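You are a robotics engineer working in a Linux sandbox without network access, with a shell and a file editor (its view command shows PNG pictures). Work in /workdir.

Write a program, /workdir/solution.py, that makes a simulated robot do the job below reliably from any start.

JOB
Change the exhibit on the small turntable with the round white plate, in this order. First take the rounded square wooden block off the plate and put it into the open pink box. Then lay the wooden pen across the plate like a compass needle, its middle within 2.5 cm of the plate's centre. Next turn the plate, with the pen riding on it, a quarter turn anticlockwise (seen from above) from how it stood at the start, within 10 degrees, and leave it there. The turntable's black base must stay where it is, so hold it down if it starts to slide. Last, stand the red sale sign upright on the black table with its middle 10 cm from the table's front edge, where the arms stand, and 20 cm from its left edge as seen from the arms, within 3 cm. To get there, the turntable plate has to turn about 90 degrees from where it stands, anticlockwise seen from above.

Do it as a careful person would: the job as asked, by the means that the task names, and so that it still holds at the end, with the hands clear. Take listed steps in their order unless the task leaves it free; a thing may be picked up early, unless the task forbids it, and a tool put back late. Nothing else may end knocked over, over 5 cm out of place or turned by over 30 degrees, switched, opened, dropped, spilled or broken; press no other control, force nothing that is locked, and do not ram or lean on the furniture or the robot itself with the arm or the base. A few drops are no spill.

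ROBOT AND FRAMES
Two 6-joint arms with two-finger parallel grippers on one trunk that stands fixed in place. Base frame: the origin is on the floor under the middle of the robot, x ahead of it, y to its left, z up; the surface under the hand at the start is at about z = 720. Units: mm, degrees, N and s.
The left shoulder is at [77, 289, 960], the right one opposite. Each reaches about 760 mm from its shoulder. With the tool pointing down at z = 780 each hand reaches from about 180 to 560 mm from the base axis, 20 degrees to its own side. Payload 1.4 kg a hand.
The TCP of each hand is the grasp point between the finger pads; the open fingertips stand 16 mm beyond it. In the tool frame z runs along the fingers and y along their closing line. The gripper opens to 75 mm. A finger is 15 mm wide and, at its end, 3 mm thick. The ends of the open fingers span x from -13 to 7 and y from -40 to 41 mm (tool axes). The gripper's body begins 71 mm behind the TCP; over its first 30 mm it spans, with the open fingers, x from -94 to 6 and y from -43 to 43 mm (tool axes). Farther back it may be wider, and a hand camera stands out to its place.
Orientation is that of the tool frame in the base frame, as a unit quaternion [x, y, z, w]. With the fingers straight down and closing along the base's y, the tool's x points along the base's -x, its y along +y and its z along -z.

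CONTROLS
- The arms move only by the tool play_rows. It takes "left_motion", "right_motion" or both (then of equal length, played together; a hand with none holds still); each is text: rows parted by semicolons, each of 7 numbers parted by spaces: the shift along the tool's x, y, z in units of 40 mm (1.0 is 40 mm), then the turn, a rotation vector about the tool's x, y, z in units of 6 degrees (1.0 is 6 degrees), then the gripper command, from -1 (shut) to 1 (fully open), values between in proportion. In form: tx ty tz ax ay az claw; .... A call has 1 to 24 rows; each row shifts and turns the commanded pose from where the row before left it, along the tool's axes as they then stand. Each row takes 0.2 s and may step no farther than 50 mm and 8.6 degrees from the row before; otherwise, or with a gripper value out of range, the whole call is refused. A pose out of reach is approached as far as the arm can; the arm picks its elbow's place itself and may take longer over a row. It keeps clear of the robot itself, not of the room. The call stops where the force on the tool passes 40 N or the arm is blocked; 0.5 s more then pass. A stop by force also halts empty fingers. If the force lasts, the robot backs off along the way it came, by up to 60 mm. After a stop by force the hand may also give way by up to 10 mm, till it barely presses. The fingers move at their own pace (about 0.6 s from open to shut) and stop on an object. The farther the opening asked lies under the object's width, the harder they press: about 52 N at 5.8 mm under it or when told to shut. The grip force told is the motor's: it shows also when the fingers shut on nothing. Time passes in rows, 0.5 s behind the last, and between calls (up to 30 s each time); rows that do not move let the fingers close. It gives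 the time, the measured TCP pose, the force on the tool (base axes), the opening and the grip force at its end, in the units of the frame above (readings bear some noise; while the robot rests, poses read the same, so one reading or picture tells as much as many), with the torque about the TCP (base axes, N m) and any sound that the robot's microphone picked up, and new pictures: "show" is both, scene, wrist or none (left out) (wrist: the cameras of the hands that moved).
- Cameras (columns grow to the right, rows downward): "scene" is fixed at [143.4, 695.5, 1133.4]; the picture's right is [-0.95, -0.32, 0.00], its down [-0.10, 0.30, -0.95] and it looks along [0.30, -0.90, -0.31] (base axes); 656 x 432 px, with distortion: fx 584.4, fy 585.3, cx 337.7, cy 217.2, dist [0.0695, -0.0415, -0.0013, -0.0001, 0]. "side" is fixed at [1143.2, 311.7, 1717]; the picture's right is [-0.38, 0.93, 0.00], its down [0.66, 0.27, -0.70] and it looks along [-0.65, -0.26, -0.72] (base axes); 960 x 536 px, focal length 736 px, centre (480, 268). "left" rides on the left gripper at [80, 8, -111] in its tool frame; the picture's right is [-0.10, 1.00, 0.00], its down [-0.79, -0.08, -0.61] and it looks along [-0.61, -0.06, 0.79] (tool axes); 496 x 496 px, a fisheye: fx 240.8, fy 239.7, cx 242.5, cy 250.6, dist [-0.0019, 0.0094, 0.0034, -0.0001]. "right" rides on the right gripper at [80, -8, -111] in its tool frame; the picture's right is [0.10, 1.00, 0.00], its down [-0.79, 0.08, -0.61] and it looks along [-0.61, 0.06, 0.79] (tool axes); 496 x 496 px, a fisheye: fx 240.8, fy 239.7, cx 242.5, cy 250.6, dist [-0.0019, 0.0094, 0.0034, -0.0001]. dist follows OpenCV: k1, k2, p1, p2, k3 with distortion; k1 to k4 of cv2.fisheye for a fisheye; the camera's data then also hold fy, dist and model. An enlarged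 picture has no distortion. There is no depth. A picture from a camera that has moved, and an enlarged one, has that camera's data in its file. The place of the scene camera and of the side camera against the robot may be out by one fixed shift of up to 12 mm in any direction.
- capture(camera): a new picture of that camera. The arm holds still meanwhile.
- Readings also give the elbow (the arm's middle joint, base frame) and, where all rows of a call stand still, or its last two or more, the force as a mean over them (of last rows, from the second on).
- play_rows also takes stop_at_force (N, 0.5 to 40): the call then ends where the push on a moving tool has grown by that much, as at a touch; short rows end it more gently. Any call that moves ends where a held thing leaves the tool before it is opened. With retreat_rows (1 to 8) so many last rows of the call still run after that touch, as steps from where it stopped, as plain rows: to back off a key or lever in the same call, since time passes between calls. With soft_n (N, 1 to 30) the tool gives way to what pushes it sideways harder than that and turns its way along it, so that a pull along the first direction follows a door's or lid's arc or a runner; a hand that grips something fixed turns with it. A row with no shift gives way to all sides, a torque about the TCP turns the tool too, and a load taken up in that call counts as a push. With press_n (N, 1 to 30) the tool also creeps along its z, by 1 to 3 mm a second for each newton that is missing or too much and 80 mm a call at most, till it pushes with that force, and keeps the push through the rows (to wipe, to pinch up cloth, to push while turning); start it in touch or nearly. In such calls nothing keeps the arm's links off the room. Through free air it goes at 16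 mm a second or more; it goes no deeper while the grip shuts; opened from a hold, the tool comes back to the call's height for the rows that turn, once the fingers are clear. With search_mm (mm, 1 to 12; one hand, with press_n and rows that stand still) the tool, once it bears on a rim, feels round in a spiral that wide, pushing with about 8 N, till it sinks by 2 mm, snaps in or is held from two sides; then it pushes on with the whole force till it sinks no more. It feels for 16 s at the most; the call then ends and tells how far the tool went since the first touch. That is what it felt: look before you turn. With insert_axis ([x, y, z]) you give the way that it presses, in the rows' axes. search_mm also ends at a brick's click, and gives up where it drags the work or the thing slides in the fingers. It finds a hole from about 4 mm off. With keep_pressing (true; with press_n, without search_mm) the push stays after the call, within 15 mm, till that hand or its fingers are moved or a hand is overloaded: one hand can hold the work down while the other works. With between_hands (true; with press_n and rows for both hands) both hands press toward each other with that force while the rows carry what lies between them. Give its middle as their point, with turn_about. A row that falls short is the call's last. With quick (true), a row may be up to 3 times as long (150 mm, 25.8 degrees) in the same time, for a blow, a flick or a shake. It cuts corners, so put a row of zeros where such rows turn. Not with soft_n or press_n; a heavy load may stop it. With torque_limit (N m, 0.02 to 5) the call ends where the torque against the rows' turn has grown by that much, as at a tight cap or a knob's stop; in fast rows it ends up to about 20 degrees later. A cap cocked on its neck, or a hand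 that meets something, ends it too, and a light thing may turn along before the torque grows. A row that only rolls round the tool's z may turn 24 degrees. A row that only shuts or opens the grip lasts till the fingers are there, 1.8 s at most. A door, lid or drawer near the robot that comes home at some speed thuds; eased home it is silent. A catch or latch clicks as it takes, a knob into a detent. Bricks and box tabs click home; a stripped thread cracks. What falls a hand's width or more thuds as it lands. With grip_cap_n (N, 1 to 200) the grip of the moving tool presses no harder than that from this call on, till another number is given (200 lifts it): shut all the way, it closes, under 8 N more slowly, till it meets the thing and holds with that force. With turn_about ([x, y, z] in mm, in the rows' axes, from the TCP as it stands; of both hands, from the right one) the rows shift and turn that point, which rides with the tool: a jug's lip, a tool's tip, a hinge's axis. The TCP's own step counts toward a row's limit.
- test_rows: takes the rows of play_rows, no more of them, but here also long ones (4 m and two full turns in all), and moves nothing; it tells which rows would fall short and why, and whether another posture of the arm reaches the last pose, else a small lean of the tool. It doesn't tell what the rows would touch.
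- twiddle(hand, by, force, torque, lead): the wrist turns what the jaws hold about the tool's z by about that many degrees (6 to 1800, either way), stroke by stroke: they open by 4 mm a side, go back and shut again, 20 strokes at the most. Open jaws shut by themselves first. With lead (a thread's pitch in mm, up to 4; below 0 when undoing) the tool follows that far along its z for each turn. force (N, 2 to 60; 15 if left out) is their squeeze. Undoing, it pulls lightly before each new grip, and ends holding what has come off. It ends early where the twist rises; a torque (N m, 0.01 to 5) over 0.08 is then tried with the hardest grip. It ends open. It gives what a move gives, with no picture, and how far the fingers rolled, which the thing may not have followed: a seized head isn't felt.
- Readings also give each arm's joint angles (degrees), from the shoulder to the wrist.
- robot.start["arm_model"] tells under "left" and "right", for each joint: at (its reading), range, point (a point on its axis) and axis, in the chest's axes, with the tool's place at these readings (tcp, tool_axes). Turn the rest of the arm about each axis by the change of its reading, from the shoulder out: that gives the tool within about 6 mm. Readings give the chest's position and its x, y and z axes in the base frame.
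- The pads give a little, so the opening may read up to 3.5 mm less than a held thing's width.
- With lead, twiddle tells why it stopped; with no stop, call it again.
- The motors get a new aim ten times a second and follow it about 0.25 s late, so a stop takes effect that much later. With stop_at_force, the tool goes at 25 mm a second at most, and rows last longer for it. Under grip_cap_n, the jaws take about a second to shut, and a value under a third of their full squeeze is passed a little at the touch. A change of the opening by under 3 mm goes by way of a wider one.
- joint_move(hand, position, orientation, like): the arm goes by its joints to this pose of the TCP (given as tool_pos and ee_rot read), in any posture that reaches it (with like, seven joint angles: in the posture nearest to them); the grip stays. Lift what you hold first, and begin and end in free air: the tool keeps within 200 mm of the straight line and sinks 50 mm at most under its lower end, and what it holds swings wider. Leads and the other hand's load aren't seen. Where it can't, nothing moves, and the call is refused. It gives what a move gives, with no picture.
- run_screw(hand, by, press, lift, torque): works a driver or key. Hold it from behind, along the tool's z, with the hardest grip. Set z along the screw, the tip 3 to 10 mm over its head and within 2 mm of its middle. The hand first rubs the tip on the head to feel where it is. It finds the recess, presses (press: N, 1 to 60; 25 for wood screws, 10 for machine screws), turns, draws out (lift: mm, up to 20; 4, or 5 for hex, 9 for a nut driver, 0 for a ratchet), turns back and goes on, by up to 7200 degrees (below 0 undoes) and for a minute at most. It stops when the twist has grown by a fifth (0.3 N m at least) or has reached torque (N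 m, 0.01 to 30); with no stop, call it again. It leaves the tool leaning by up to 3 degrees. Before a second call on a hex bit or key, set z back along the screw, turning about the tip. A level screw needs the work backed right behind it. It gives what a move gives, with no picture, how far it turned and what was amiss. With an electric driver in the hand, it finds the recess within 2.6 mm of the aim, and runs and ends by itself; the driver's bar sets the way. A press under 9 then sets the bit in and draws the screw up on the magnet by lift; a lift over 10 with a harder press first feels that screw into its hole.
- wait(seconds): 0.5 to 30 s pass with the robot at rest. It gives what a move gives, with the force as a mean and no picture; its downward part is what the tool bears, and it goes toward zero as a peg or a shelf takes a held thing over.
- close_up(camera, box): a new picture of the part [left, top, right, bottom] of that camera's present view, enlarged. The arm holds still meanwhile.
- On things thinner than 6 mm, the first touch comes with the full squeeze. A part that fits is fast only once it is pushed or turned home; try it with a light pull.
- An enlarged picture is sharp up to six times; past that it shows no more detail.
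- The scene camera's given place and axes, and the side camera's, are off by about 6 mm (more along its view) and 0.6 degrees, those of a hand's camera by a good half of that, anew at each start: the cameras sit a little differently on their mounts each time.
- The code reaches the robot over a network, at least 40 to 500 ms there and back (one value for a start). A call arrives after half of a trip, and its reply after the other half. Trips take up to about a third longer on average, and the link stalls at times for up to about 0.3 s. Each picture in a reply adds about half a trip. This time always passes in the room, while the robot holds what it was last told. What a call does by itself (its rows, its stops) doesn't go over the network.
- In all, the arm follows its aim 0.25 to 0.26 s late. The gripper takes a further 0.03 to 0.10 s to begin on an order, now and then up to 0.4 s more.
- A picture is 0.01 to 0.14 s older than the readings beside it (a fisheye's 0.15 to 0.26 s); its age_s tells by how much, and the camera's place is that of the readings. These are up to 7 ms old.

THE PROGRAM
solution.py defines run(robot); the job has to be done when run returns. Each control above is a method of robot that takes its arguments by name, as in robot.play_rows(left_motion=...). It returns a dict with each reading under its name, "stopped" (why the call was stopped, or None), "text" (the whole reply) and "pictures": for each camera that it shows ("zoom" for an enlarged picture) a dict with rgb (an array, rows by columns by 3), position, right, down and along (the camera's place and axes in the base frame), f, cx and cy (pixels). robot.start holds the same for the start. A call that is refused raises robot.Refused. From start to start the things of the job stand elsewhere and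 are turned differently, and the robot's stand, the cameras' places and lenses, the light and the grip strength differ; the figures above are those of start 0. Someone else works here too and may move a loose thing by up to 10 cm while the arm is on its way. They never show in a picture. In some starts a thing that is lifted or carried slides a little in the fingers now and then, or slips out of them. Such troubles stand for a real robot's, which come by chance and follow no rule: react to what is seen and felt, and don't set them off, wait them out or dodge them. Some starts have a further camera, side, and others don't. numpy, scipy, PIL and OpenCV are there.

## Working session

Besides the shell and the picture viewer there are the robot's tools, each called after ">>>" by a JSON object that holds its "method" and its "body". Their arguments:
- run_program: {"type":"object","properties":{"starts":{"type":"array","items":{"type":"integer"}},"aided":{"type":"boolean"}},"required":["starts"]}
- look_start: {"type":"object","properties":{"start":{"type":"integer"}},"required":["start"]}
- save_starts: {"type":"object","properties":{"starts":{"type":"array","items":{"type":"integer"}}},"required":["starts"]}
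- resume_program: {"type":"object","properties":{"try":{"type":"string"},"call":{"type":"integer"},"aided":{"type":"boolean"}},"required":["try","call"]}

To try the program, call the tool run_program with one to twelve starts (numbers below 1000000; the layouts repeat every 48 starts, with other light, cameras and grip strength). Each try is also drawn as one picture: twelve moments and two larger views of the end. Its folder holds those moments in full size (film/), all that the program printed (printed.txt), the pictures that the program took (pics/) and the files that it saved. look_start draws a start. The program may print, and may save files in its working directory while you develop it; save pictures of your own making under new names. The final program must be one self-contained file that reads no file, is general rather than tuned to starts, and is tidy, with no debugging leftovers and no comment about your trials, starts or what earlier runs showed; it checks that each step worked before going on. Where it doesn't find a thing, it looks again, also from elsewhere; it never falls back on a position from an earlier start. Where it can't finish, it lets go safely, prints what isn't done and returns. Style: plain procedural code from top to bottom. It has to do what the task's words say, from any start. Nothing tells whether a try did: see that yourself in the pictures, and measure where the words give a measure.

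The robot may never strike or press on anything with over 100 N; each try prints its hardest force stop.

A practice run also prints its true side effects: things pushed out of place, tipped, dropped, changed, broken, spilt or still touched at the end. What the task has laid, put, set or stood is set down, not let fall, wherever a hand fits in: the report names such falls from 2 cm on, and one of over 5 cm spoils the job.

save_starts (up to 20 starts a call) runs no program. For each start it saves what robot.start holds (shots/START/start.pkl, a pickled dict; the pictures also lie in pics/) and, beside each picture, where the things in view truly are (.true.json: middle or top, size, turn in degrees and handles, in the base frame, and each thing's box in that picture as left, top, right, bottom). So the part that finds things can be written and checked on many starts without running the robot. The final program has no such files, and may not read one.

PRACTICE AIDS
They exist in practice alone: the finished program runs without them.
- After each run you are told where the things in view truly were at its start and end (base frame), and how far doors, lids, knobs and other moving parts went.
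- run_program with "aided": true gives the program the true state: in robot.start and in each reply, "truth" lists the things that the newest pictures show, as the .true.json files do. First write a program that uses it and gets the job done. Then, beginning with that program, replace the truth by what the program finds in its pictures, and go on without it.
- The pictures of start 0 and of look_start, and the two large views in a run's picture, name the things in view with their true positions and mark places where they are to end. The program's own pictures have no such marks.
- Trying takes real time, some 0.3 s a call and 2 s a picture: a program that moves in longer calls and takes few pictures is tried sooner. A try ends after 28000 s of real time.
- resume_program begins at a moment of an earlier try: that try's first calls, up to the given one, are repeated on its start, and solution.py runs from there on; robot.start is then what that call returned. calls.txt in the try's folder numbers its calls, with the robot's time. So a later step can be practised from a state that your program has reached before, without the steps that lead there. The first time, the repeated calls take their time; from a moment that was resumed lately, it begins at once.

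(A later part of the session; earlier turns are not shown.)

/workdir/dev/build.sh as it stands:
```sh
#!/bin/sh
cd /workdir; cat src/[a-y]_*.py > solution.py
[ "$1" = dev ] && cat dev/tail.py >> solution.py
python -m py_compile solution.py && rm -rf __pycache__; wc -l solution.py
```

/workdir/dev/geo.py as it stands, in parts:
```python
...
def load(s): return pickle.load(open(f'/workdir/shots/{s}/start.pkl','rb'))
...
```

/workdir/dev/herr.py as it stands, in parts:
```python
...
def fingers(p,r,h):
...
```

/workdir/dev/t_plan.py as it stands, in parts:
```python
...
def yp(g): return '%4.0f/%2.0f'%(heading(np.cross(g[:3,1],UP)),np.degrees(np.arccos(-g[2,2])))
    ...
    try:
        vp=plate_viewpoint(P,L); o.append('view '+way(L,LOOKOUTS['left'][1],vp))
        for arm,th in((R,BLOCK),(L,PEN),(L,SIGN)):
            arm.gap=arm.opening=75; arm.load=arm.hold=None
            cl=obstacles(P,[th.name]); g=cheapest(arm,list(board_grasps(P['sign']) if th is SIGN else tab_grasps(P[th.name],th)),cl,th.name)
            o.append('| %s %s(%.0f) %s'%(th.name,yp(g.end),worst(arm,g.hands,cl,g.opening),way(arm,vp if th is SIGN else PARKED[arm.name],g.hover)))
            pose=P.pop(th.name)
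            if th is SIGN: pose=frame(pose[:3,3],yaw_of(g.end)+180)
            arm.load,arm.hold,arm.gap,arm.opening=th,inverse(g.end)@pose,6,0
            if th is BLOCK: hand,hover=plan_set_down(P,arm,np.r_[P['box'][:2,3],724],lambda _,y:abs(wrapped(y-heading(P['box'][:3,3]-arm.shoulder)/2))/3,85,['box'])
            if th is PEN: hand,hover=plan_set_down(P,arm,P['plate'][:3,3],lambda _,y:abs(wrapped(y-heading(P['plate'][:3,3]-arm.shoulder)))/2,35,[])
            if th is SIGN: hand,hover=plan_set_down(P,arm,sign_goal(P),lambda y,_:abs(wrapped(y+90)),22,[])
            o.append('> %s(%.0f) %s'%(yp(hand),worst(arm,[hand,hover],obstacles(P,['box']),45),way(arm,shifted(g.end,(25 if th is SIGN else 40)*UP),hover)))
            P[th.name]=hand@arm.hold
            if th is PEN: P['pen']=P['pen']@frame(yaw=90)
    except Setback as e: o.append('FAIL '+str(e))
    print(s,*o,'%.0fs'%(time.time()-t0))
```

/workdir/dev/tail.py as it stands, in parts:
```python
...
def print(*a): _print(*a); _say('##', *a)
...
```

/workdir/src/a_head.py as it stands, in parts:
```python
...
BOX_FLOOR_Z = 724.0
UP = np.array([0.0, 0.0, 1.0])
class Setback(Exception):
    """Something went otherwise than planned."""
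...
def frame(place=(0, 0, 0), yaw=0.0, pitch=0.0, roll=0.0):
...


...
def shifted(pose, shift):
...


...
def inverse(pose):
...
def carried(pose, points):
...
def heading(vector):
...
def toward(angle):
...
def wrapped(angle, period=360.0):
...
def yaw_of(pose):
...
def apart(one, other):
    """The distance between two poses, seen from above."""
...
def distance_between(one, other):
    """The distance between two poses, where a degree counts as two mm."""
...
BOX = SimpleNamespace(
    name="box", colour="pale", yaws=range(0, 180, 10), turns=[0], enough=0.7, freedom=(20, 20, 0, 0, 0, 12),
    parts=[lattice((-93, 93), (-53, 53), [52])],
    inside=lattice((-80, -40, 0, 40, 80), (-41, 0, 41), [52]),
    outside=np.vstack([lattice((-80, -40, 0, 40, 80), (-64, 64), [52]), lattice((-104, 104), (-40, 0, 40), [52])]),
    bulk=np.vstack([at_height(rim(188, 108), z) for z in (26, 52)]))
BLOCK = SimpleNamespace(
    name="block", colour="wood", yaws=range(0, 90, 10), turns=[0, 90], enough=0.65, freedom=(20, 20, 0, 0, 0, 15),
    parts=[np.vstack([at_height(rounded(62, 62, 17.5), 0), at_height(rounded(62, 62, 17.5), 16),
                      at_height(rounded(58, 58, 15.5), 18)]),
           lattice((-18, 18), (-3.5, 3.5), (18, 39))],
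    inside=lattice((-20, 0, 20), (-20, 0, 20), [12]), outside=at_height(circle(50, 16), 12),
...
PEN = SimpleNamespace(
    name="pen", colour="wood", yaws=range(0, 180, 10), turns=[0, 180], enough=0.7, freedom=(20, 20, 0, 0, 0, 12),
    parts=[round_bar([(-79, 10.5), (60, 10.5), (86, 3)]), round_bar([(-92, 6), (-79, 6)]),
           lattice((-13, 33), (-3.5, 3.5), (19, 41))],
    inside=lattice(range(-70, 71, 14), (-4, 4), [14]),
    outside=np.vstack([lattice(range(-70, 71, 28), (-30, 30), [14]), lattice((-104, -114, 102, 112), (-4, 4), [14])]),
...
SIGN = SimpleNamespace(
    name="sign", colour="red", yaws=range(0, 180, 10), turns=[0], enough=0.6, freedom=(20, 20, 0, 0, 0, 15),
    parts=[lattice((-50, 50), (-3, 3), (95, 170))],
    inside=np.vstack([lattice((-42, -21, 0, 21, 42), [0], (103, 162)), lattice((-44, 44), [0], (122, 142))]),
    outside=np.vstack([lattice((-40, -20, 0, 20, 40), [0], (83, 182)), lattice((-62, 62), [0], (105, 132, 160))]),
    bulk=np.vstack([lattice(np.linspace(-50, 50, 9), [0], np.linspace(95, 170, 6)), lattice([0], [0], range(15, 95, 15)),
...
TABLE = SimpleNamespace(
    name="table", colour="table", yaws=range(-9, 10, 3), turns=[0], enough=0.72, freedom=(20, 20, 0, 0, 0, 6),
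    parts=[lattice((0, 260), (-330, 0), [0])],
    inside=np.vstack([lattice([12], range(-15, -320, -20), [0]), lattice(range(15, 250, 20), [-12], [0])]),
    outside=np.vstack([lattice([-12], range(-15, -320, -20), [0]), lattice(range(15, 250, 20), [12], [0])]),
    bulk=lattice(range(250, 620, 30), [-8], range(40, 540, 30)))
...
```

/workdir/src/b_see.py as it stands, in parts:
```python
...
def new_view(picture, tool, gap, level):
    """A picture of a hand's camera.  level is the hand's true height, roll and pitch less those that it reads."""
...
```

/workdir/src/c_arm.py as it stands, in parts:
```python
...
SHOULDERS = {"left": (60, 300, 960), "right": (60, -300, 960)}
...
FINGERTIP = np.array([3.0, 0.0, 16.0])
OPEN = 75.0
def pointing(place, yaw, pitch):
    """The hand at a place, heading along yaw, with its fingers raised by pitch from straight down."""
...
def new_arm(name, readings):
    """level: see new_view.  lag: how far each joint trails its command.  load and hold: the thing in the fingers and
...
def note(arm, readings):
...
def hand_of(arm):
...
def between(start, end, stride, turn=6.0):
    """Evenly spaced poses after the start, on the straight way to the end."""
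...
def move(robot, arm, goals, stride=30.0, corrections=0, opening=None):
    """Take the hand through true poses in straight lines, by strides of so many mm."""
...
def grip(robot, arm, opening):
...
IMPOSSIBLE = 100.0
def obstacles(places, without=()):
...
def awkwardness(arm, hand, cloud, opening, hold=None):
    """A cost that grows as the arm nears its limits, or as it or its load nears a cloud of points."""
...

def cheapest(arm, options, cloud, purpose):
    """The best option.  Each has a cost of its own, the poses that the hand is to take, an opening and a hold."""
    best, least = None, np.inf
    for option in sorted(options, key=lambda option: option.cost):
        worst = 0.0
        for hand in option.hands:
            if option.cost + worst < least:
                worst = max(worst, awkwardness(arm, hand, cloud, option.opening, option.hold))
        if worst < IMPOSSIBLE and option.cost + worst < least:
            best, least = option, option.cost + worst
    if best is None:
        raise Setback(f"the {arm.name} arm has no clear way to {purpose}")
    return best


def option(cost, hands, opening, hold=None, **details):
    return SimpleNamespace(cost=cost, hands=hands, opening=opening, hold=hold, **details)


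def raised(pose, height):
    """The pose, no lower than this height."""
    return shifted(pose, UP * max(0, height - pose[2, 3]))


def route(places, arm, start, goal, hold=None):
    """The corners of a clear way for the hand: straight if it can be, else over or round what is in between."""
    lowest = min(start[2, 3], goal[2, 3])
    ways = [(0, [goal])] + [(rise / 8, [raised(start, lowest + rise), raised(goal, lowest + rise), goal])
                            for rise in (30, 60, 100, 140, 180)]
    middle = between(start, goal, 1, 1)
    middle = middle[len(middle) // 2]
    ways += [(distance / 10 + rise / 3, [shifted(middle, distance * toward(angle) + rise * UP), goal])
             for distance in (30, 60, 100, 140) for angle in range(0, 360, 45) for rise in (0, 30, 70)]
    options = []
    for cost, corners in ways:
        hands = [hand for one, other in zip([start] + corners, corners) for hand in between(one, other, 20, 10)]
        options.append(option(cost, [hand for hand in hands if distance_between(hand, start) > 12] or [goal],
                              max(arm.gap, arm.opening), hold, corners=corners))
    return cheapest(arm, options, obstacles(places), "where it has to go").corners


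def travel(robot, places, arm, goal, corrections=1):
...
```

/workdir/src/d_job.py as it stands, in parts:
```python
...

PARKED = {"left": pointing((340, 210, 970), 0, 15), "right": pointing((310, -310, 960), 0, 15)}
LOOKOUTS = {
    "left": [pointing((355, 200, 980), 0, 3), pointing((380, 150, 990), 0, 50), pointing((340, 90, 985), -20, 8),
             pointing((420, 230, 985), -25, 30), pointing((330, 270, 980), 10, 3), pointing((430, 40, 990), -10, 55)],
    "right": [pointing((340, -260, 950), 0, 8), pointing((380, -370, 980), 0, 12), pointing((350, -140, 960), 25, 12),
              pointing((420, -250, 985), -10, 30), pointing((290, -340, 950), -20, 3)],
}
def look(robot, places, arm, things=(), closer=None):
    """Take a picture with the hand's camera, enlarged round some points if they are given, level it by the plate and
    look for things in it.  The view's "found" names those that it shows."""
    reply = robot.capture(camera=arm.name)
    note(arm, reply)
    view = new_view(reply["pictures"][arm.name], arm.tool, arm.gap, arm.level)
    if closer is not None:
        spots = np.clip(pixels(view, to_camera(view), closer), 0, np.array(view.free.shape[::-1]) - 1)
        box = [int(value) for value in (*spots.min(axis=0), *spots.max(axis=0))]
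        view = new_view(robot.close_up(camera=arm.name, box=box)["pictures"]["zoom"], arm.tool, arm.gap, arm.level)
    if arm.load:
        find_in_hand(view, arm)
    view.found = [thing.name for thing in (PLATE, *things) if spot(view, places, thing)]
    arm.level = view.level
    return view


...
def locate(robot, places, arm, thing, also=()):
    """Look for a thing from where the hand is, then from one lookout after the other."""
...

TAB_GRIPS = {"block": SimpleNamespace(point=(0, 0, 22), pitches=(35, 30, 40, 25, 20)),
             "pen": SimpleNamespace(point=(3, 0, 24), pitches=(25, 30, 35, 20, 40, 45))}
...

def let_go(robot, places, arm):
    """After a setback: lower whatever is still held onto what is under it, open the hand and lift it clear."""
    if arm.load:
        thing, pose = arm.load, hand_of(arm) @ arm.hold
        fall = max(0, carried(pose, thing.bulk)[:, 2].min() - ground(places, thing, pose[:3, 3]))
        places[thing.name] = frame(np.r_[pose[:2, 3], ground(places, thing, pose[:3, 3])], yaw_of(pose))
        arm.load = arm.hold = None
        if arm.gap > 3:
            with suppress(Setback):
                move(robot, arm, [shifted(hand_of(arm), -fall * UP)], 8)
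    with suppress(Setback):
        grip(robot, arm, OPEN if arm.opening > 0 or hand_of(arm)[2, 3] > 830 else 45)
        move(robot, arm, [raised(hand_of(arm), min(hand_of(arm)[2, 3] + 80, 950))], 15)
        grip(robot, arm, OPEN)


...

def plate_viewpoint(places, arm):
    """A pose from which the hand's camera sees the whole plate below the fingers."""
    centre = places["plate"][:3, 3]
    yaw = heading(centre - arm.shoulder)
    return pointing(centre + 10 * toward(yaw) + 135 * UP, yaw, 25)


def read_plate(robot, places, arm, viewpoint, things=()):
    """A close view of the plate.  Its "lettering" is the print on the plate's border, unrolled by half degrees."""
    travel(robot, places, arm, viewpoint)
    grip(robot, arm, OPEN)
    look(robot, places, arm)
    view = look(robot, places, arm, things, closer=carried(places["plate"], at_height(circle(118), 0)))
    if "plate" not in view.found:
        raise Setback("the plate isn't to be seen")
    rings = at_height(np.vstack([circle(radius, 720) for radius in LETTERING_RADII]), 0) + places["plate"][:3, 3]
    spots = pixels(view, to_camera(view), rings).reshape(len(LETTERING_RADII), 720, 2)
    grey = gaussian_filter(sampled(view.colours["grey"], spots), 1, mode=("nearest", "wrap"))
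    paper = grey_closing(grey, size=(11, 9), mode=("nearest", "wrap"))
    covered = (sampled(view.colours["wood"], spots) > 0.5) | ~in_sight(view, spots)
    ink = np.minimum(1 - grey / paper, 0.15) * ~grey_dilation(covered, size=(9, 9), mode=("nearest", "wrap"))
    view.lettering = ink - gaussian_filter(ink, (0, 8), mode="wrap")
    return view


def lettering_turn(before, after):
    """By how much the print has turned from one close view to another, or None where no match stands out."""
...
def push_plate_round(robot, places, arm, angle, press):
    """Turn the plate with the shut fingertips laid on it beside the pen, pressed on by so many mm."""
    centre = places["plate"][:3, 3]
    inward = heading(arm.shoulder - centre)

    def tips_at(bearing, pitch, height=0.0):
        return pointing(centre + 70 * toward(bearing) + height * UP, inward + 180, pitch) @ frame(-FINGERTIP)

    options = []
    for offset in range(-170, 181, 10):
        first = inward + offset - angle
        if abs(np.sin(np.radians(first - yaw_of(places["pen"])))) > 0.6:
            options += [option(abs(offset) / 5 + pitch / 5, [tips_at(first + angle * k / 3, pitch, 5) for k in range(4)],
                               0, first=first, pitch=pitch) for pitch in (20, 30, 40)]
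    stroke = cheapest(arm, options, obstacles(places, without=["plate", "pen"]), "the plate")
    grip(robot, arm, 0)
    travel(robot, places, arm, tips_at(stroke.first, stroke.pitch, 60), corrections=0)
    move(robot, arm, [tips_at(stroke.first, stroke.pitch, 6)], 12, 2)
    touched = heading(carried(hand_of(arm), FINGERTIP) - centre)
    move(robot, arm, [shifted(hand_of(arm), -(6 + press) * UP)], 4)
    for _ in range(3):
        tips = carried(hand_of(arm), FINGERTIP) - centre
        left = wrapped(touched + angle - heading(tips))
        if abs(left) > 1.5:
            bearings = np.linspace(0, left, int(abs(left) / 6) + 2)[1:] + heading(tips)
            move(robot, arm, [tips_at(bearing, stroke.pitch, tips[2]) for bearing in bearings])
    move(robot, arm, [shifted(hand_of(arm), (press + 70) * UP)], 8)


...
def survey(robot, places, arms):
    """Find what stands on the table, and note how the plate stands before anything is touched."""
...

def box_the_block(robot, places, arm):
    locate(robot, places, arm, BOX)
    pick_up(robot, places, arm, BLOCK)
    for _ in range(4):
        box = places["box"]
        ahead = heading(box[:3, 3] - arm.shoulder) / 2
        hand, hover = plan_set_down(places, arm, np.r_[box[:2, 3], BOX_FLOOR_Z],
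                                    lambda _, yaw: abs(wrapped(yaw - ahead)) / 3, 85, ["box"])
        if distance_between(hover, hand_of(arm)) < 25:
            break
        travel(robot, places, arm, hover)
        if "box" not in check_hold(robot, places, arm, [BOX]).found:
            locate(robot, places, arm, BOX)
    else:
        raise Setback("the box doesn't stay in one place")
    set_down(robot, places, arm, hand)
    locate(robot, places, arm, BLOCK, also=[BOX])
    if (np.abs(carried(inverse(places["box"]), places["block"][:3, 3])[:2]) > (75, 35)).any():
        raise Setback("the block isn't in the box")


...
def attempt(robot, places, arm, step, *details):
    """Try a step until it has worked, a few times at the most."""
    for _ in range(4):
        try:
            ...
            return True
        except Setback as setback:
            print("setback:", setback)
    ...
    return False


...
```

```bash
cd /workdir; python - <<'E'
p='/workdir/src/c_arm.py'; s=open(p).read()
i=s.index("def cheapest("); j=s.index("def raised(")
s=s[:i]+'''def option(cost, hands, opening, hold=None, **details):
    """A way to do something: what it costs in itself, and the poses that the hand has to take for it."""
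    return SimpleNamespace(cost=cost, hands=hands, opening=opening, hold=hold, **details)


def cheapest(arm, options, cloud):
    """The best option that is possible, with its awkwardness added to its cost, or None."""
    best = None
    for candidate in sorted(options, key=lambda one: one.cost):
        bound, worst = min(IMPOSSIBLE, best.cost - candidate.cost if best else np.inf), 0.0
        for hand in candidate.hands:
            if worst < bound:
                worst = max(worst, awkwardness(arm, hand, cloud, candidate.opening, candidate.hold))
        if worst < bound:
            candidate.cost += worst
            best = candidate
    return best


def needed(plan, purpose):
    if plan is None:
        raise Setback(f"the arm has no clear way to {purpose}")
    return plan


'''+s[j:]
s=s.replace('''return cheapest(arm, options, obstacles(places), "where it has to go").corners''','''return needed(cheapest(arm, options, obstacles(places)), "where it has to go").corners''')
open(p,'w').write(s)

p='/workdir/src/d_job.py'; s=open(p).read()
s=s.replace('''PARKED = {"left": pointing((340, 210, 970), 0, 15), "right": pointing((310, -310, 960), 0, 15)}''','''PARKED = {"left": pointing((320, 310, 980), 0, 15), "right": pointing((320, -310, 980), 0, 15)}''')
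i=s.index("TAB_GRIPS = "); j=s.index("def let_go(")
s=s[:i]+'''# grip: where the fingers take the thing.  pitch: the hand's best pitch; with the block it leans back far enough to stay
# over the box.  lift and rise: how high it is lifted, and brought over its place.  leg: how far it goes between looks.
HANDLING = {"block": SimpleNamespace(grip=(0, 0, 22), pitch=35, opening=45, lift=40, rise=85, leg=600),
            "pen": SimpleNamespace(grip=(3, 0, 24), pitch=25, opening=45, lift=40, rise=35, leg=600),
            "sign": SimpleNamespace(grip=(0, 0, 136), pitch=15, opening=OPEN, lift=22, rise=22, leg=130)}


def destination(places, arm, thing):
    """Where a thing is to stand, and the heading that it should have there."""
    if thing is BLOCK:
        return np.r_[places["box"][:2, 3], BOX_FLOOR_Z], heading(places["box"][:3, 3] - arm.shoulder) / 2
    if thing is PEN:
        return places["plate"][:3, 3], heading(places["plate"][:3, 3] - SHOULDERS["left"])
    return carried(places["table"], (100, -200, 0)), yaw_of(places["table"]) + 90


def plan_set_down(places, arm, thing, hold):
    """The hand's best pose for standing a thing at its place, and the pose above it."""
    place, best_yaw = destination(places, arm, thing)
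    options = []
    for turn in range(-180, 180, 5):
        hand = frame(place, best_yaw + turn) @ inverse(hold)
        options.append(option(abs(wrapped(turn, 180)) / 2, [hand, shifted(hand, HANDLING[thing.name].rise * UP)], 45))
    return cheapest(arm, options, obstacles(places, without=[thing.name, "box"]))


def backed(hand, back, rise):
    return shifted(hand, rise * UP - back * hand[:3, 2])


def tab_grasps(pose, handling, pitch):
    """Ways to pinch the tab on top of the block or the pen."""
    for yaw in yaw_of(pose), yaw_of(pose) + 180:
        hand = pointing(carried(pose, handling.grip), yaw, pitch) @ frame(-FINGERTIP)
        hover = backed(hand, 25, 45)
        yield option(0.6 * abs(pitch - handling.pitch), [hand, hover], handling.opening,
                     way=[hover, shifted(hand, 25 * UP), hand, hand])


def board_grasps(pose, handling, pitch):
    """Ways to take the sign by its board.  A far sign can only be reached askew: the hand then goes a little to the
    side, and comes back while the fingers shut and swing the board in between them."""
    for skew in sorted(range(-55, 56, 5), key=abs):
        for yaw in yaw_of(pose) + skew, yaw_of(pose) + 180 + skew:
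            end = pointing(carried(pose, handling.grip) - 10 * np.sin(np.radians(pitch)) * toward(yaw), yaw, pitch)
            start = shifted(end, 25 * np.sin(np.radians(skew)) * toward(yaw + 90))
            hover = backed(start, 75, 25)
            yield option(0.8 * abs(skew) + 0.4 * abs(pitch - handling.pitch), [start, shifted(end, handling.lift * UP), hover],
                         handling.opening, way=[hover, backed(start, 55, 10), start, end])


def plan_grasp(places, arm, thing):
    """The best grasp from which the thing can also be set down at its place, or None."""
    handling, pose = HANDLING[thing.name], places[thing.name]
    options = []
    for pitch in range(0, 86 if thing is SIGN else 46, 5):
        grasps = list((board_grasps if thing is SIGN else tab_grasps)(pose, handling, pitch))
        delivery = plan_set_down(places, arm, thing, inverse(grasps[0].way[-1]) @ pose)
        for grasp in grasps if delivery else []:
            grasp.cost += delivery.cost + min(distance_between(grasp.way[0], hand_of(arm)) / 8, 8)
            options.append(grasp)
    return cheapest(arm, options, obstacles(places, without=[thing.name]))


def pick_up(robot, places, arm, thing):
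    """Go to a thing, see that it is still there, take it and lift it clear."""
    for _ in range(6):
        locate(robot, places, arm, thing)
        grasp = needed(plan_grasp(places, arm, thing), f"the {thing.name}")
        hover, near, start, end = grasp.way
        if distance_between(hover, hand_of(arm)) < 30:
            break
        travel(robot, places, arm, hover)
    else:
        raise Setback(f"the {thing.name} doesn't stay in one place")
    move(robot, arm, [near], 20, 1, grasp.opening)
    move(robot, arm, [start], 10, 2)
    if thing is SIGN:
        move(robot, arm, [between(start, end, 1000)[0]], 2, opening=6)
    grip(robot, arm, 0)
    if not 3 < arm.gap < 12:
        raise Setback(f"the fingers missed the {thing.name}")
    pose = places.pop(thing.name)
    pose = pose @ frame(yaw=wrapped(yaw_of(end) - yaw_of(pose), 180))
    arm.load, arm.hold = thing, inverse(hand_of(arm)) @ pose
    move(robot, arm, [shifted(hand_of(arm), HANDLING[thing.name].lift * UP)], 10, 1)


def check_hold(arm):
    if arm.gap < 3:
        raise Setback(f"the {arm.load.name} slipped out of the fingers")


def carry(robot, places, arm):
    """Bring the load over its place, leg by leg, and give the hand's pose for setting it down."""
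    thing = arm.load
    for _ in range(14):
        check_hold(arm)
        view = look(robot, places, arm, [BOX] if thing is BLOCK else [])
        hand, hover = needed(plan_set_down(places, arm, thing, arm.hold), f"the place for the {thing.name}").hands
        if distance_between(hover, hand_of(arm)) < 25:
            if thing is not BLOCK or "box" in view.found:
                return hand
            locate(robot, places, arm, BOX)
            continue
        corners = route(places, arm, hand_of(arm), hover, arm.hold)
        way = [pose for one, other in zip([hand_of(arm)] + corners, corners) for pose in between(one, other, 20)]
        move(robot, arm, way[:HANDLING[thing.name].leg // 20], 25, 1)
    raise Setback(f"the {thing.name} doesn't get to its place")


def set_down(robot, places, arm, hand):
    """Lower the load until it stands, let go of it and draw back."""
    thing = arm.load
    move(robot, arm, [shifted(hand, 12 * UP)], 15, 1)
    move(robot, arm, [shifted(hand, -3 * UP)], 6, 1)
    check_hold(arm)
    places[thing.name] = hand @ arm.hold
    arm.load = arm.hold = None
    grip(robot, arm, HANDLING[thing.name].opening)
    move(robot, arm, [backed(hand_of(arm), 10, 70)], 15)


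def transfer(robot, places, arm, thing):
    pick_up(robot, places, arm, thing)
    set_down(robot, places, arm, carry(robot, places, arm))


'''+s[j:]
i=s.index("def plate_viewpoint("); j=s.index("def read_plate(")
s=s[:i]+'''def plate_viewpoint(places, arm):
    """A pose from which the hand's camera sees the whole plate below the fingers."""
    centre = places["plate"][:3, 3]
    options = [option(pitch, [pointing(centre, heading(centre - arm.shoulder), pitch) @ frame((-55, 0, -120))], OPEN)
               for pitch in range(25, 51, 5)]
    return needed(cheapest(arm, options, obstacles(places)), "a view of the plate").hands[0]


'''+s[j:]
s=s.replace('''stroke = cheapest(arm, options, obstacles(places, without=["plate", "pen"]), "the plate")''','''stroke = needed(cheapest(arm, options, obstacles(places, without=["plate", "pen"])), "the plate")''')
i=s.index("def box_the_block(")
s=s[:i]+'''def park(robot, places, arm):
    travel(robot, places, arm, PARKED[arm.name], corrections=0)


def box_the_block(robot, places, arms, first):
    arm = arms["right"]
    locate(robot, places, arm, BOX)
    transfer(robot, places, arm, BLOCK)
    locate(robot, places, arm, BLOCK, also=[BOX])
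    if (np.abs(carried(inverse(places["box"]), places["block"][:3, 3])[:2]) > (75, 35)).any():
        raise Setback("the block isn't in the box")
    park(robot, places, arm)


def lay_the_pen(robot, places, arms, first):
    left, right = arms["left"], arms["right"]
    locate(robot, places, left, PEN)
    by_left, by_right = plan_grasp(places, left, PEN), plan_grasp(places, right, PEN)
    if by_right and (not by_left or by_right.cost + 20 < by_left.cost):
        park(robot, places, left)
        travel(robot, places, right, by_right.way[0])
        transfer(robot, places, right, PEN)
        park(robot, places, right)
    else:
        transfer(robot, places, left, PEN)
    if "pen" not in read_plate(robot, places, left, first.viewpoint, [PEN]).found or apart(places["pen"], places["plate"]) > 16:
        raise Setback("the pen isn't in the middle of the plate")


def turn_the_plate(robot, places, arms, first):
    arm = arms["left"]
    press, turned, pen_yaw = 7.0, 0.0, yaw_of(places["pen"])
    for _ in range(7):
        view = read_plate(robot, places, arm, first.viewpoint, [PEN])
        by_pen = turned + wrapped(yaw_of(places["pen"]) - pen_yaw, 180)
        by_print = lettering_turn(first, view)
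        turned, pen_yaw = by_pen if by_print is None else by_print, yaw_of(places["pen"])
        print(f"the plate has turned by {by_print} {by_pen:.1f} degrees", apart(places["plate"], first.centre))
        if abs(turned - 90) < 4:
            return
        push_plate_round(robot, places, arm, wrapped(90 - turned), press)
    raise Setback("the plate doesn't come round to a quarter turn")


def move_the_sign(robot, places, arms, first):
    arm = arms["left"]
    transfer(robot, places, arm, SIGN)
    travel(robot, places, arm, pointing(destination(places, arm, SIGN)[0] + (70, 20, 270), 0, 3))
    view = look(robot, places, arm, [TABLE, SIGN])
    print(view.found, "sign off by", places["sign"][:3, 3] - destination(places, arm, SIGN)[0])


def attempt(robot, places, arms, step, first):
    """Try a step until it has worked, a few times at the most."""
    for _ in range(4):
        try:
            step(robot, places, arms, first)
            return True
        except Setback as setback:
            print("setback:", setback)
            for arm in arms.values():
                let_go(robot, places, arm)
    return False


def run(robot):
    arms = {name: new_arm(name, robot.start) for name in SHOULDERS}
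    places = {}
    first = survey(robot, places, arms)
    for step in box_the_block, lay_the_pen, turn_the_plate, move_the_sign:
        if not attempt(robot, places, arms, step, first):
            break
'''
open(p,'w').write(s)

p='/workdir/dev/t_plan.py'; s=open(p).read()
i=s.index("        for arm,th in"); j=s.index("    except Setback")
s=s[:i]+'''        for arm,th in((R,BLOCK),(L,PEN),(L,SIGN)):
            for a in L,R: a.gap=a.opening=75; a.load=a.hold=None; a.tool=PARKED[a.name]
            g=plan_grasp(P,arm,th)
            if th is PEN:
                g2=plan_grasp(P,R,th)
                if g2 and (not g or g2.cost+20<g.cost): g,arm=g2,R
            needed(g,th.name); end=g.way[-1]
            o.append('| %s %s %s(%.0f) %s'%(th.name,arm.name[0],yp(end),g.cost,way(arm,vp if th is SIGN else PARKED[arm.name],g.way[0])))
            pose=P.pop(th.name); pose = pose @ frame(yaw=wrapped(yaw_of(end) - yaw_of(pose), 180))
            arm.load,arm.hold,arm.gap,arm.opening=th,inverse(end)@pose,6,0
            d=plan_set_down(P,arm,th,arm.hold); hand,hover=d.hands
            o.append('> %s(%.0f) %s'%(yp(hand),d.cost,way(arm,shifted(end,HANDLING[th.name].lift*UP),hover)))
            P[th.name]=hand@arm.hold
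            if th is PEN: P['pen']=P['pen']@frame(yaw=90)
'''+s[j:]
s=s.replace("o.append('view '+way(L,LOOKOUTS['left'][1],vp))","o.append(yp(vp)+' '+way(L,LOOKOUTS['left'][1],vp))")
open(p,'w').write(s)
E
dev/build.sh dev; time python dev/t_plan.py 0 2 3 4 6 8 9 10 15 17 20 22 25 26 31 33 35 37 38 39 42 43 44
```

```text
996 solution.py
0  -43/25 r1(0) | block r   90/20(33) r1(0) >   -5/20(0) r1(0) | pen l    0/25(13) r1(0) >  -43/25(5) r3(0) | sign l  -85/65(32) r2(2) >  -90/65(0) r2(0) 2s
2  -39/25 r1(0) | block r   90/40(44) r1(0) >   61/40(31) r1(1) | pen l    0/ 5(25) r1(0) >  -39/ 5(5) r3(1) | sign l  -80/60(36) r2(0) >  -85/60(2) r2(13) 2s
3  -47/25 r1(0) | block r   90/40(33) r1(0) >   30/40(20) r1(0) | pen r    0/10(28) r1(0) >  128/10(6) r3(0) | sign l  -55/60(54) r2(2) >  -90/60(0) r1(0) 2s
4  -39/25 r1(0) | block r   90/40(48) r1(0) >  -73/40(35) r3(0) | pen l    0/30(113) r1(0) >  -39/30(7) r3(14) | sign l  -60/60(53) r1(0) >  -85/60(2) r2(6) 3s
6  -43/25 r1(0) | block r   90/30(32) r1(0) >    1/30(10) r1(0) | pen l    0/15(42) r1(0) >  -43/15(7) r3(0) | sign l  -90/40(20) r2(2) >  -90/40(0) r1(0) 2s
8  -36/25 r1(0) | block r   90/40(13) r1(0) >   10/40(0) r1(0) | pen l    0/25(17) r1(0) >  -41/25(9) r3(0) | sign l  -35/70(79) r1(0) >  -80/70(5) r1(0) 2s
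9  -34/25 r1(0) | block r   90/40(46) r1(0) >   67/40(32) r1(0) | pen l    0/20(18) r1(0) >  -34/20(7) r3(3) | sign l  -55/70(71) r2(1) >  -65/70(12) r1(0) 2s
10  -39/25 r1(0) | block r   90/30(28) r1(0) >    2/30(7) r1(0) | pen l    0/25(15) r1(0) >  -44/25(7) r3(0) | sign l  -45/65(69) r1(1) >  -80/65(5) r1(2) 2s
15  -43/25 r1(0) | block r   90/20(34) r1(0) >    0/20(1) r1(0) | pen l    0/25(13) r1(0) >  -43/25(5) r3(0) | sign l  -40/75(75) r1(0) >  -85/75(3) r2(1) 2s
17  -43/25 r1(0) | block r   90/40(41) r1(0) >   50/40(28) r1(0) | pen l    0/25(13) r1(0) >  -43/25(5) r3(0) | sign l  -80/70(38) r2(0) >  -90/70(0) r2(20) 2s
20  -44/30 r1(0) | block r   90/40(13) r1(0) >   -7/40(0) r1(0) | pen l    0/30(17) r1(0) >  -44/30(6) r3(0) | sign l  -45/30(50) r2(2) >  -90/30(0) r1(0) 2s
22  -47/25 r1(0) | block r   90/35(46) r1(0) >   61/35(33) r1(0) | pen l    0/25(13) r1(1) >  -47/25(5) r3(0) | sign l  -55/75(60) r1(0) >  -90/75(0) r2(9) 2s
25  -44/30 r1(0) | block r   90/40(13) r1(0) >   -4/40(0) r1(0) | pen l    0/30(17) r1(0) >  -44/30(6) r3(0) | sign l  -35/40(64) r2(2) >  -90/40(0) r1(0) 2s
26  -47/25 r1(0) | block r   90/40(38) r1(0) >   46/40(25) r1(0) | pen r    0/ 5(26) r1(0) >  -47/ 5(6) r3(0) | sign l  -75/75(45) r2(0) >  -90/75(0) r2(6) 2s
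31  -43/25 r1(0) | block r   90/40(33) r1(0) >   30/40(20) r2(0) | pen l    0/25(13) r1(0) >  -43/25(5) r3(0) | sign l  -40/75(78) r1(0) >  -85/75(3) r2(7) 2s
33  -43/25 r1(0) | block r   90/35(14) r1(0) >   -1/35(0) r1(0) | pen l    0/ 5(60) r1(0) > -148/ 5(40) r3(1) | sign l  -80/55(32) r2(0) >  -90/55(0) r2(0) 2s
35  -43/25 r1(0) | block r   90/35(16) r1(0) >   -9/35(2) r1(0) | pen l    0/ 5(60) r1(0) > -148/ 5(40) r3(1) | sign l  -55/70(58) r1(1) >  -90/70(0) r3(3) 2s
37  -44/30 r1(0) | block r   90/40(13) r1(0) >   -9/40(0) r1(0) | pen l    0/30(17) r1(0) >  -44/30(6) r3(0) | sign l  -55/45(48) r2(4) >  -90/45(0) r1(0) 2s
38  -43/25 r1(0) | block r   90/35(39) r1(0) >   40/35(25) r1(0) | pen l    0/25(100) r1(1) >  -43/25(5) r3(8) | sign l   50/40(50) r1(0) >  -90/40(0) r1(0) 2s
39  -39/25 r1(0) | block r   90/40(13) r1(0) >   -4/40(0) r1(0) | pen l    0/10(21) r1(0) >  -39/10(4) r3(0) | sign l  -65/60(48) r2(0) >  -85/60(2) r1(1) 2s
42  -43/25 r1(0) | block r   90/35(14) r1(0) >    1/35(0) r1(0) | pen l    0/ 5(60) r1(0) > -148/ 5(40) r3(1) | sign l  -45/70(67) r1(1) >  -90/70(0) r2(1) 2s
43  -43/25 r1(0) | block r   90/40(46) r1(0) >   66/40(32) r1(0) | pen l    0/25(13) r1(0) >  -43/25(5) r3(0) | sign l  -60/70(54) r1(0) >  -90/70(0) r2(8) 2s
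44  -36/25 r1(0) | block r   90/40(13) r1(0) >    7/40(0) r1(0) | pen l    0/25(17) r1(0) >  -41/25(9) r3(0) | sign l   35/75(90) r1(0) >  -75/75(8) r1(0) 2s
real	0m46.793s
user	0m46.682s
sys	0m0.092s
```

```bash
cd /workdir; python - <<'E'
p='/workdir/src/d_job.py'; s=open(p).read()
s=s.replace('''        yield option(0.6 * abs(pitch - handling.pitch), [hand, hover], handling.opening,
                     way=[hover, shifted(hand, 25 * UP), hand, hand])
''','''        for opening in 45, 34, 24:
            yield option(0.6 * abs(pitch - handling.pitch) + (45 - opening) ** 2 / 30, [hand, hover], opening,
                         way=[hover, shifted(hand, 25 * UP), hand, hand])
''')
open(p,'w').write(s)
E
dev/build.sh dev; python dev/t_plan.py 4 38
```

```text
997 solution.py
4  -39/25 r1(0) | block r   90/35(48) r1(0) >  -73/35(35) r3(0) | pen l    0/25(41) r1(0) >  -44/25(7) r3(14) | sign l  -60/60(53) r1(0) >  -85/60(2) r2(6) 2s
38  -43/25 r1(0) | block r   90/35(38) r1(0) >   40/35(25) r1(0) | pen l    0/25(43) r1(1) >  -43/25(5) r3(8) | sign l   50/40(50) r1(0) >  -90/40(0) r1(0) 2s
```

>>> {"method": "run_program", "body": {"starts": [0], "aided": true}}

```text
start 0: the program ran to its end; ended at 2 s after 2 calls; force stops 0; side effects: none; picture: runs/009_start0/film.png
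truly, at the start (base frame, mm): wooden soap bar middle [430.0, -60.0, 782.0], turned -90.0 degrees; gift box top [357.0, -353.0, 724.0], turned 156.0 degrees; wooden pen middle [468.0, 128.0, 741.0], turned 0.0 degrees; show turntable top top [430.0, -50.0, 762.0], turned -90.0 degrees; turntable plate middle [430.0, -50.0, 758.0], turned to 0.0 degrees (shut 0.0, open 360.0); sale sign middle [600.0, -12.0, 805.0], turned -90.0 degrees; display table front strip top [355.0, -300.0, 720.0], turned -90.0 degrees; show turntable middle [411.0, -50.0, 736.0], turned -90.0 degrees; gift box middle [357.0, -353.0, 746.0], turned 156.0 degrees; turntable key middle [318.0, -50.0, 745.0], slid to -0.0 (shut 0.0, open 3.0); near case latch middle [683.0, -324.0, 888.0], turned to 176.0 degrees (shut 0.0, open 176.0); wooden screwdriver middle [726.0, -445.0, 925.0], turned 180.0 degrees; large wooden spanner middle [737.0, -518.0, 931.0], turned 1.0 degrees
truly, at the end (base frame, mm): wooden soap bar middle [430.0, -60.0, 782.0], turned -90.0 degrees; gift box top [357.0, -353.0, 724.0], turned 156.0 degrees; wooden pen middle [468.0, 128.0, 741.0], turned 0.0 degrees; show turntable top top [430.0, -50.0, 762.0], turned -90.0 degrees; turntable plate middle [430.0, -50.0, 758.0], turned to 0.0 degrees (shut 0.0, open 360.0); sale sign middle [600.0, -12.0, 805.0], turned -90.0 degrees; display table front strip top [355.0, -300.0, 720.0], turned -90.0 degrees; show turntable middle [411.0, -50.0, 736.0], turned -90.0 degrees; gift box middle [357.0, -353.0, 746.0], turned 156.0 degrees; turntable key middle [318.0, -50.0, 745.0], slid to -0.0 (shut 0.0, open 3.0); near case latch middle [683.0, -324.0, 888.0], turned to 176.0 degrees (shut 0.0, open 176.0)
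truly, parts that move: turntable plate turns from 0 (shut) to 360 (open) degrees: 0 at the start, 0 to 0 on the way, 0 at the end; turntable key slides from 0 (shut) to 3 (open) mm: -0 at the start, -0 to -0 on the way, -0 at the end; near case latch turns from 0 (shut) to 176 (open) degrees: 176 at the start, 176 to 176 on the way, 176 at the end
Traceback (most recent call last):
  File "solution.py", line 994, in run
    try: _run(_Rec(robot))
         ~~~~^^^^^^^^^^^^^
  File "solution.py", line 946, in run
    first = survey(robot, places, arms)
  File "solution.py", line 864, in survey
    look(robot, places, right, [BOX])
    ~~~~^^^^^^^^^^^^^^^^^^^^^^^^^^^^^
  File "solution.py", line 985, in look
    _say(_TRUE.get('n', 0) + 1, 'LOOK', _stack()); v = _look(robot, places, arm, *a, **k); _say('    level', v.level); return v
                                                       ~~~~~^^^^^^^^^^^^^^^^^^^^^^^^^^^^^
  File "solution.py", line 606, in look
    note(arm, reply)
    ~~~~^^^^^^^^^^^^
  File "solution.py", line 422, in note
    arm.tool = frame(readings[arm.name + "_tool_pos"])
                     ~~~~~~~~^^^^^^^^^^^^^^^^^^^^^^^^
KeyError: 'right_tool_pos'

calls 2 pictures 1 cpu 0
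```

```bash
cd /workdir; python - <<'E'
import pickle
st,L=pickle.load(open('runs/009_start0/log.pkl','rb'))
for n,k,r in L: print(n,list(r.keys()),{c:[x for x in p] for c,p in r.get('pictures',{}).items()})
E
cat runs/009_start0/calls.txt | cut -c1-300; cat runs/009_start0/trace.txt
```

```text
play_rows ['stopped', 'clock', 'left_tool_pos', 'left_ee_rot', 'left_wrist_force', 'left_wrist_torque', 'left_finger_gap', 'left_gripper_force', 'left_joint angles', 'left_elbow', 'right_tool_pos', 'right_ee_rot', 'right_wrist_force', 'right_wrist_torque', 'right_finger_gap', 'right_gripper_force', 'right_joint angles', 'right_elbow', "right joints allow a turn about the tool's z of", 'chest position', 'chest axes', 'truth', 'pictures'] {}
capture ['stopped', 'taken', 'truth', 'pictures'] {'right': ['position', 'right', 'down', 'along', 'f', 'cx', 'cy', 'fy', 'dist', 'model', 'age_s', 'rgb']}
1 1.6 s play_rows
2 1.9 s capture
1-1 r survey>travel>move 1 [ 340 -260  950] y0 p8 err [-0.6 -0.7  0.6] 0.2 gap 75.1 F [2 1 2]
2 LOOK survey
```

```bash
cd /workdir; python - <<'E'
p='/workdir/src/d_job.py'; s=open(p).read()
s=s.replace('''    reply = robot.capture(camera=arm.name)
    note(arm, reply)
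    view = new_view(reply["pictures"][arm.name], arm.tool, arm.gap, arm.level)
''','''    view = new_view(robot.capture(camera=arm.name)["pictures"][arm.name], arm.tool, arm.gap, arm.level)
''')
open(p,'w').write(s)
E
dev/build.sh dev
```

```text
995 solution.py
```

>>> {"method": "run_program", "body": {"starts": [0], "aided": true}}

```text
start 0: the program ran to its end; ended at 158 s after 102 calls; force stops 0; side effects: none; picture: runs/010_start0/film.png
truly, at the start (base frame, mm): wooden soap bar middle [430.0, -60.0, 782.0], turned -90.0 degrees; gift box top [357.0, -353.0, 724.0], turned 156.0 degrees; wooden pen middle [468.0, 128.0, 741.0], turned 0.0 degrees; show turntable top top [430.0, -50.0, 762.0], turned -90.0 degrees; turntable plate middle [430.0, -50.0, 758.0], turned to 0.0 degrees (shut 0.0, open 360.0); sale sign middle [600.0, -12.0, 805.0], turned -90.0 degrees; display table front strip top [355.0, -300.0, 720.0], turned -90.0 degrees; show turntable middle [411.0, -50.0, 736.0], turned -90.0 degrees; gift box middle [357.0, -353.0, 746.0], turned 156.0 degrees; turntable key middle [318.0, -50.0, 745.0], slid to -0.0 (shut 0.0, open 3.0); near case latch middle [683.0, -324.0, 888.0], turned to 176.0 degrees (shut 0.0, open 176.0); wooden screwdriver middle [726.0, -445.0, 925.0], turned 180.0 degrees; large wooden spanner middle [737.0, -518.0, 931.0], turned 1.0 degrees
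truly, at the end (base frame, mm): wooden soap bar middle [352.0, -354.0, 743.0], turned -179.0 degrees; gift box top [357.0, -353.0, 724.0], turned 156.0 degrees; wooden pen middle [457.0, 151.0, 728.0], turned 23.0 degrees; show turntable top top [430.0, -50.0, 762.0], turned -90.0 degrees; turntable plate middle [430.0, -50.0, 758.0], turned to 0.3 degrees (shut 0.0, open 360.0); sale sign middle [600.0, -12.0, 805.0], turned -90.0 degrees; display table front strip top [355.0, -300.0, 720.0], turned -90.0 degrees; show turntable middle [411.0, -50.0, 736.0], turned -90.0 degrees; gift box middle [357.0, -353.0, 746.0], turned 156.0 degrees; turntable key middle [318.0, -50.0, 745.0], slid to -0.0 (shut 0.0, open 3.0); near case latch middle [683.0, -324.0, 888.0], turned to 176.0 degrees (shut 0.0, open 176.0); near stay arm middle [538.0, -694.0, 982.0], turned to -0.0 degrees (shut -4.0, open 175.0)
truly, parts that move: turntable plate turns from 0 (shut) to 360 (open) degrees: 0 at the start, 0 to 0.3 on the way, 0.3 at the end; turntable key slides from 0 (shut) to 3 (open) mm: -0 at the start, -0 to -0 on the way, -0 at the end; near case latch turns from 0 (shut) to 176 (open) degrees: 176 at the start, 176 to 176 on the way, 176 at the end; near stay arm turns from -4 (shut) to 175 (open) degrees: -0 at the start, -0 to -0 on the way, -0 at the end
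setback: the fingers missed the pen
setback: the fingers missed the pen
setback: the fingers missed the pen
setback: the fingers missed the pen
calls 102 pictures 30 cpu 13
```

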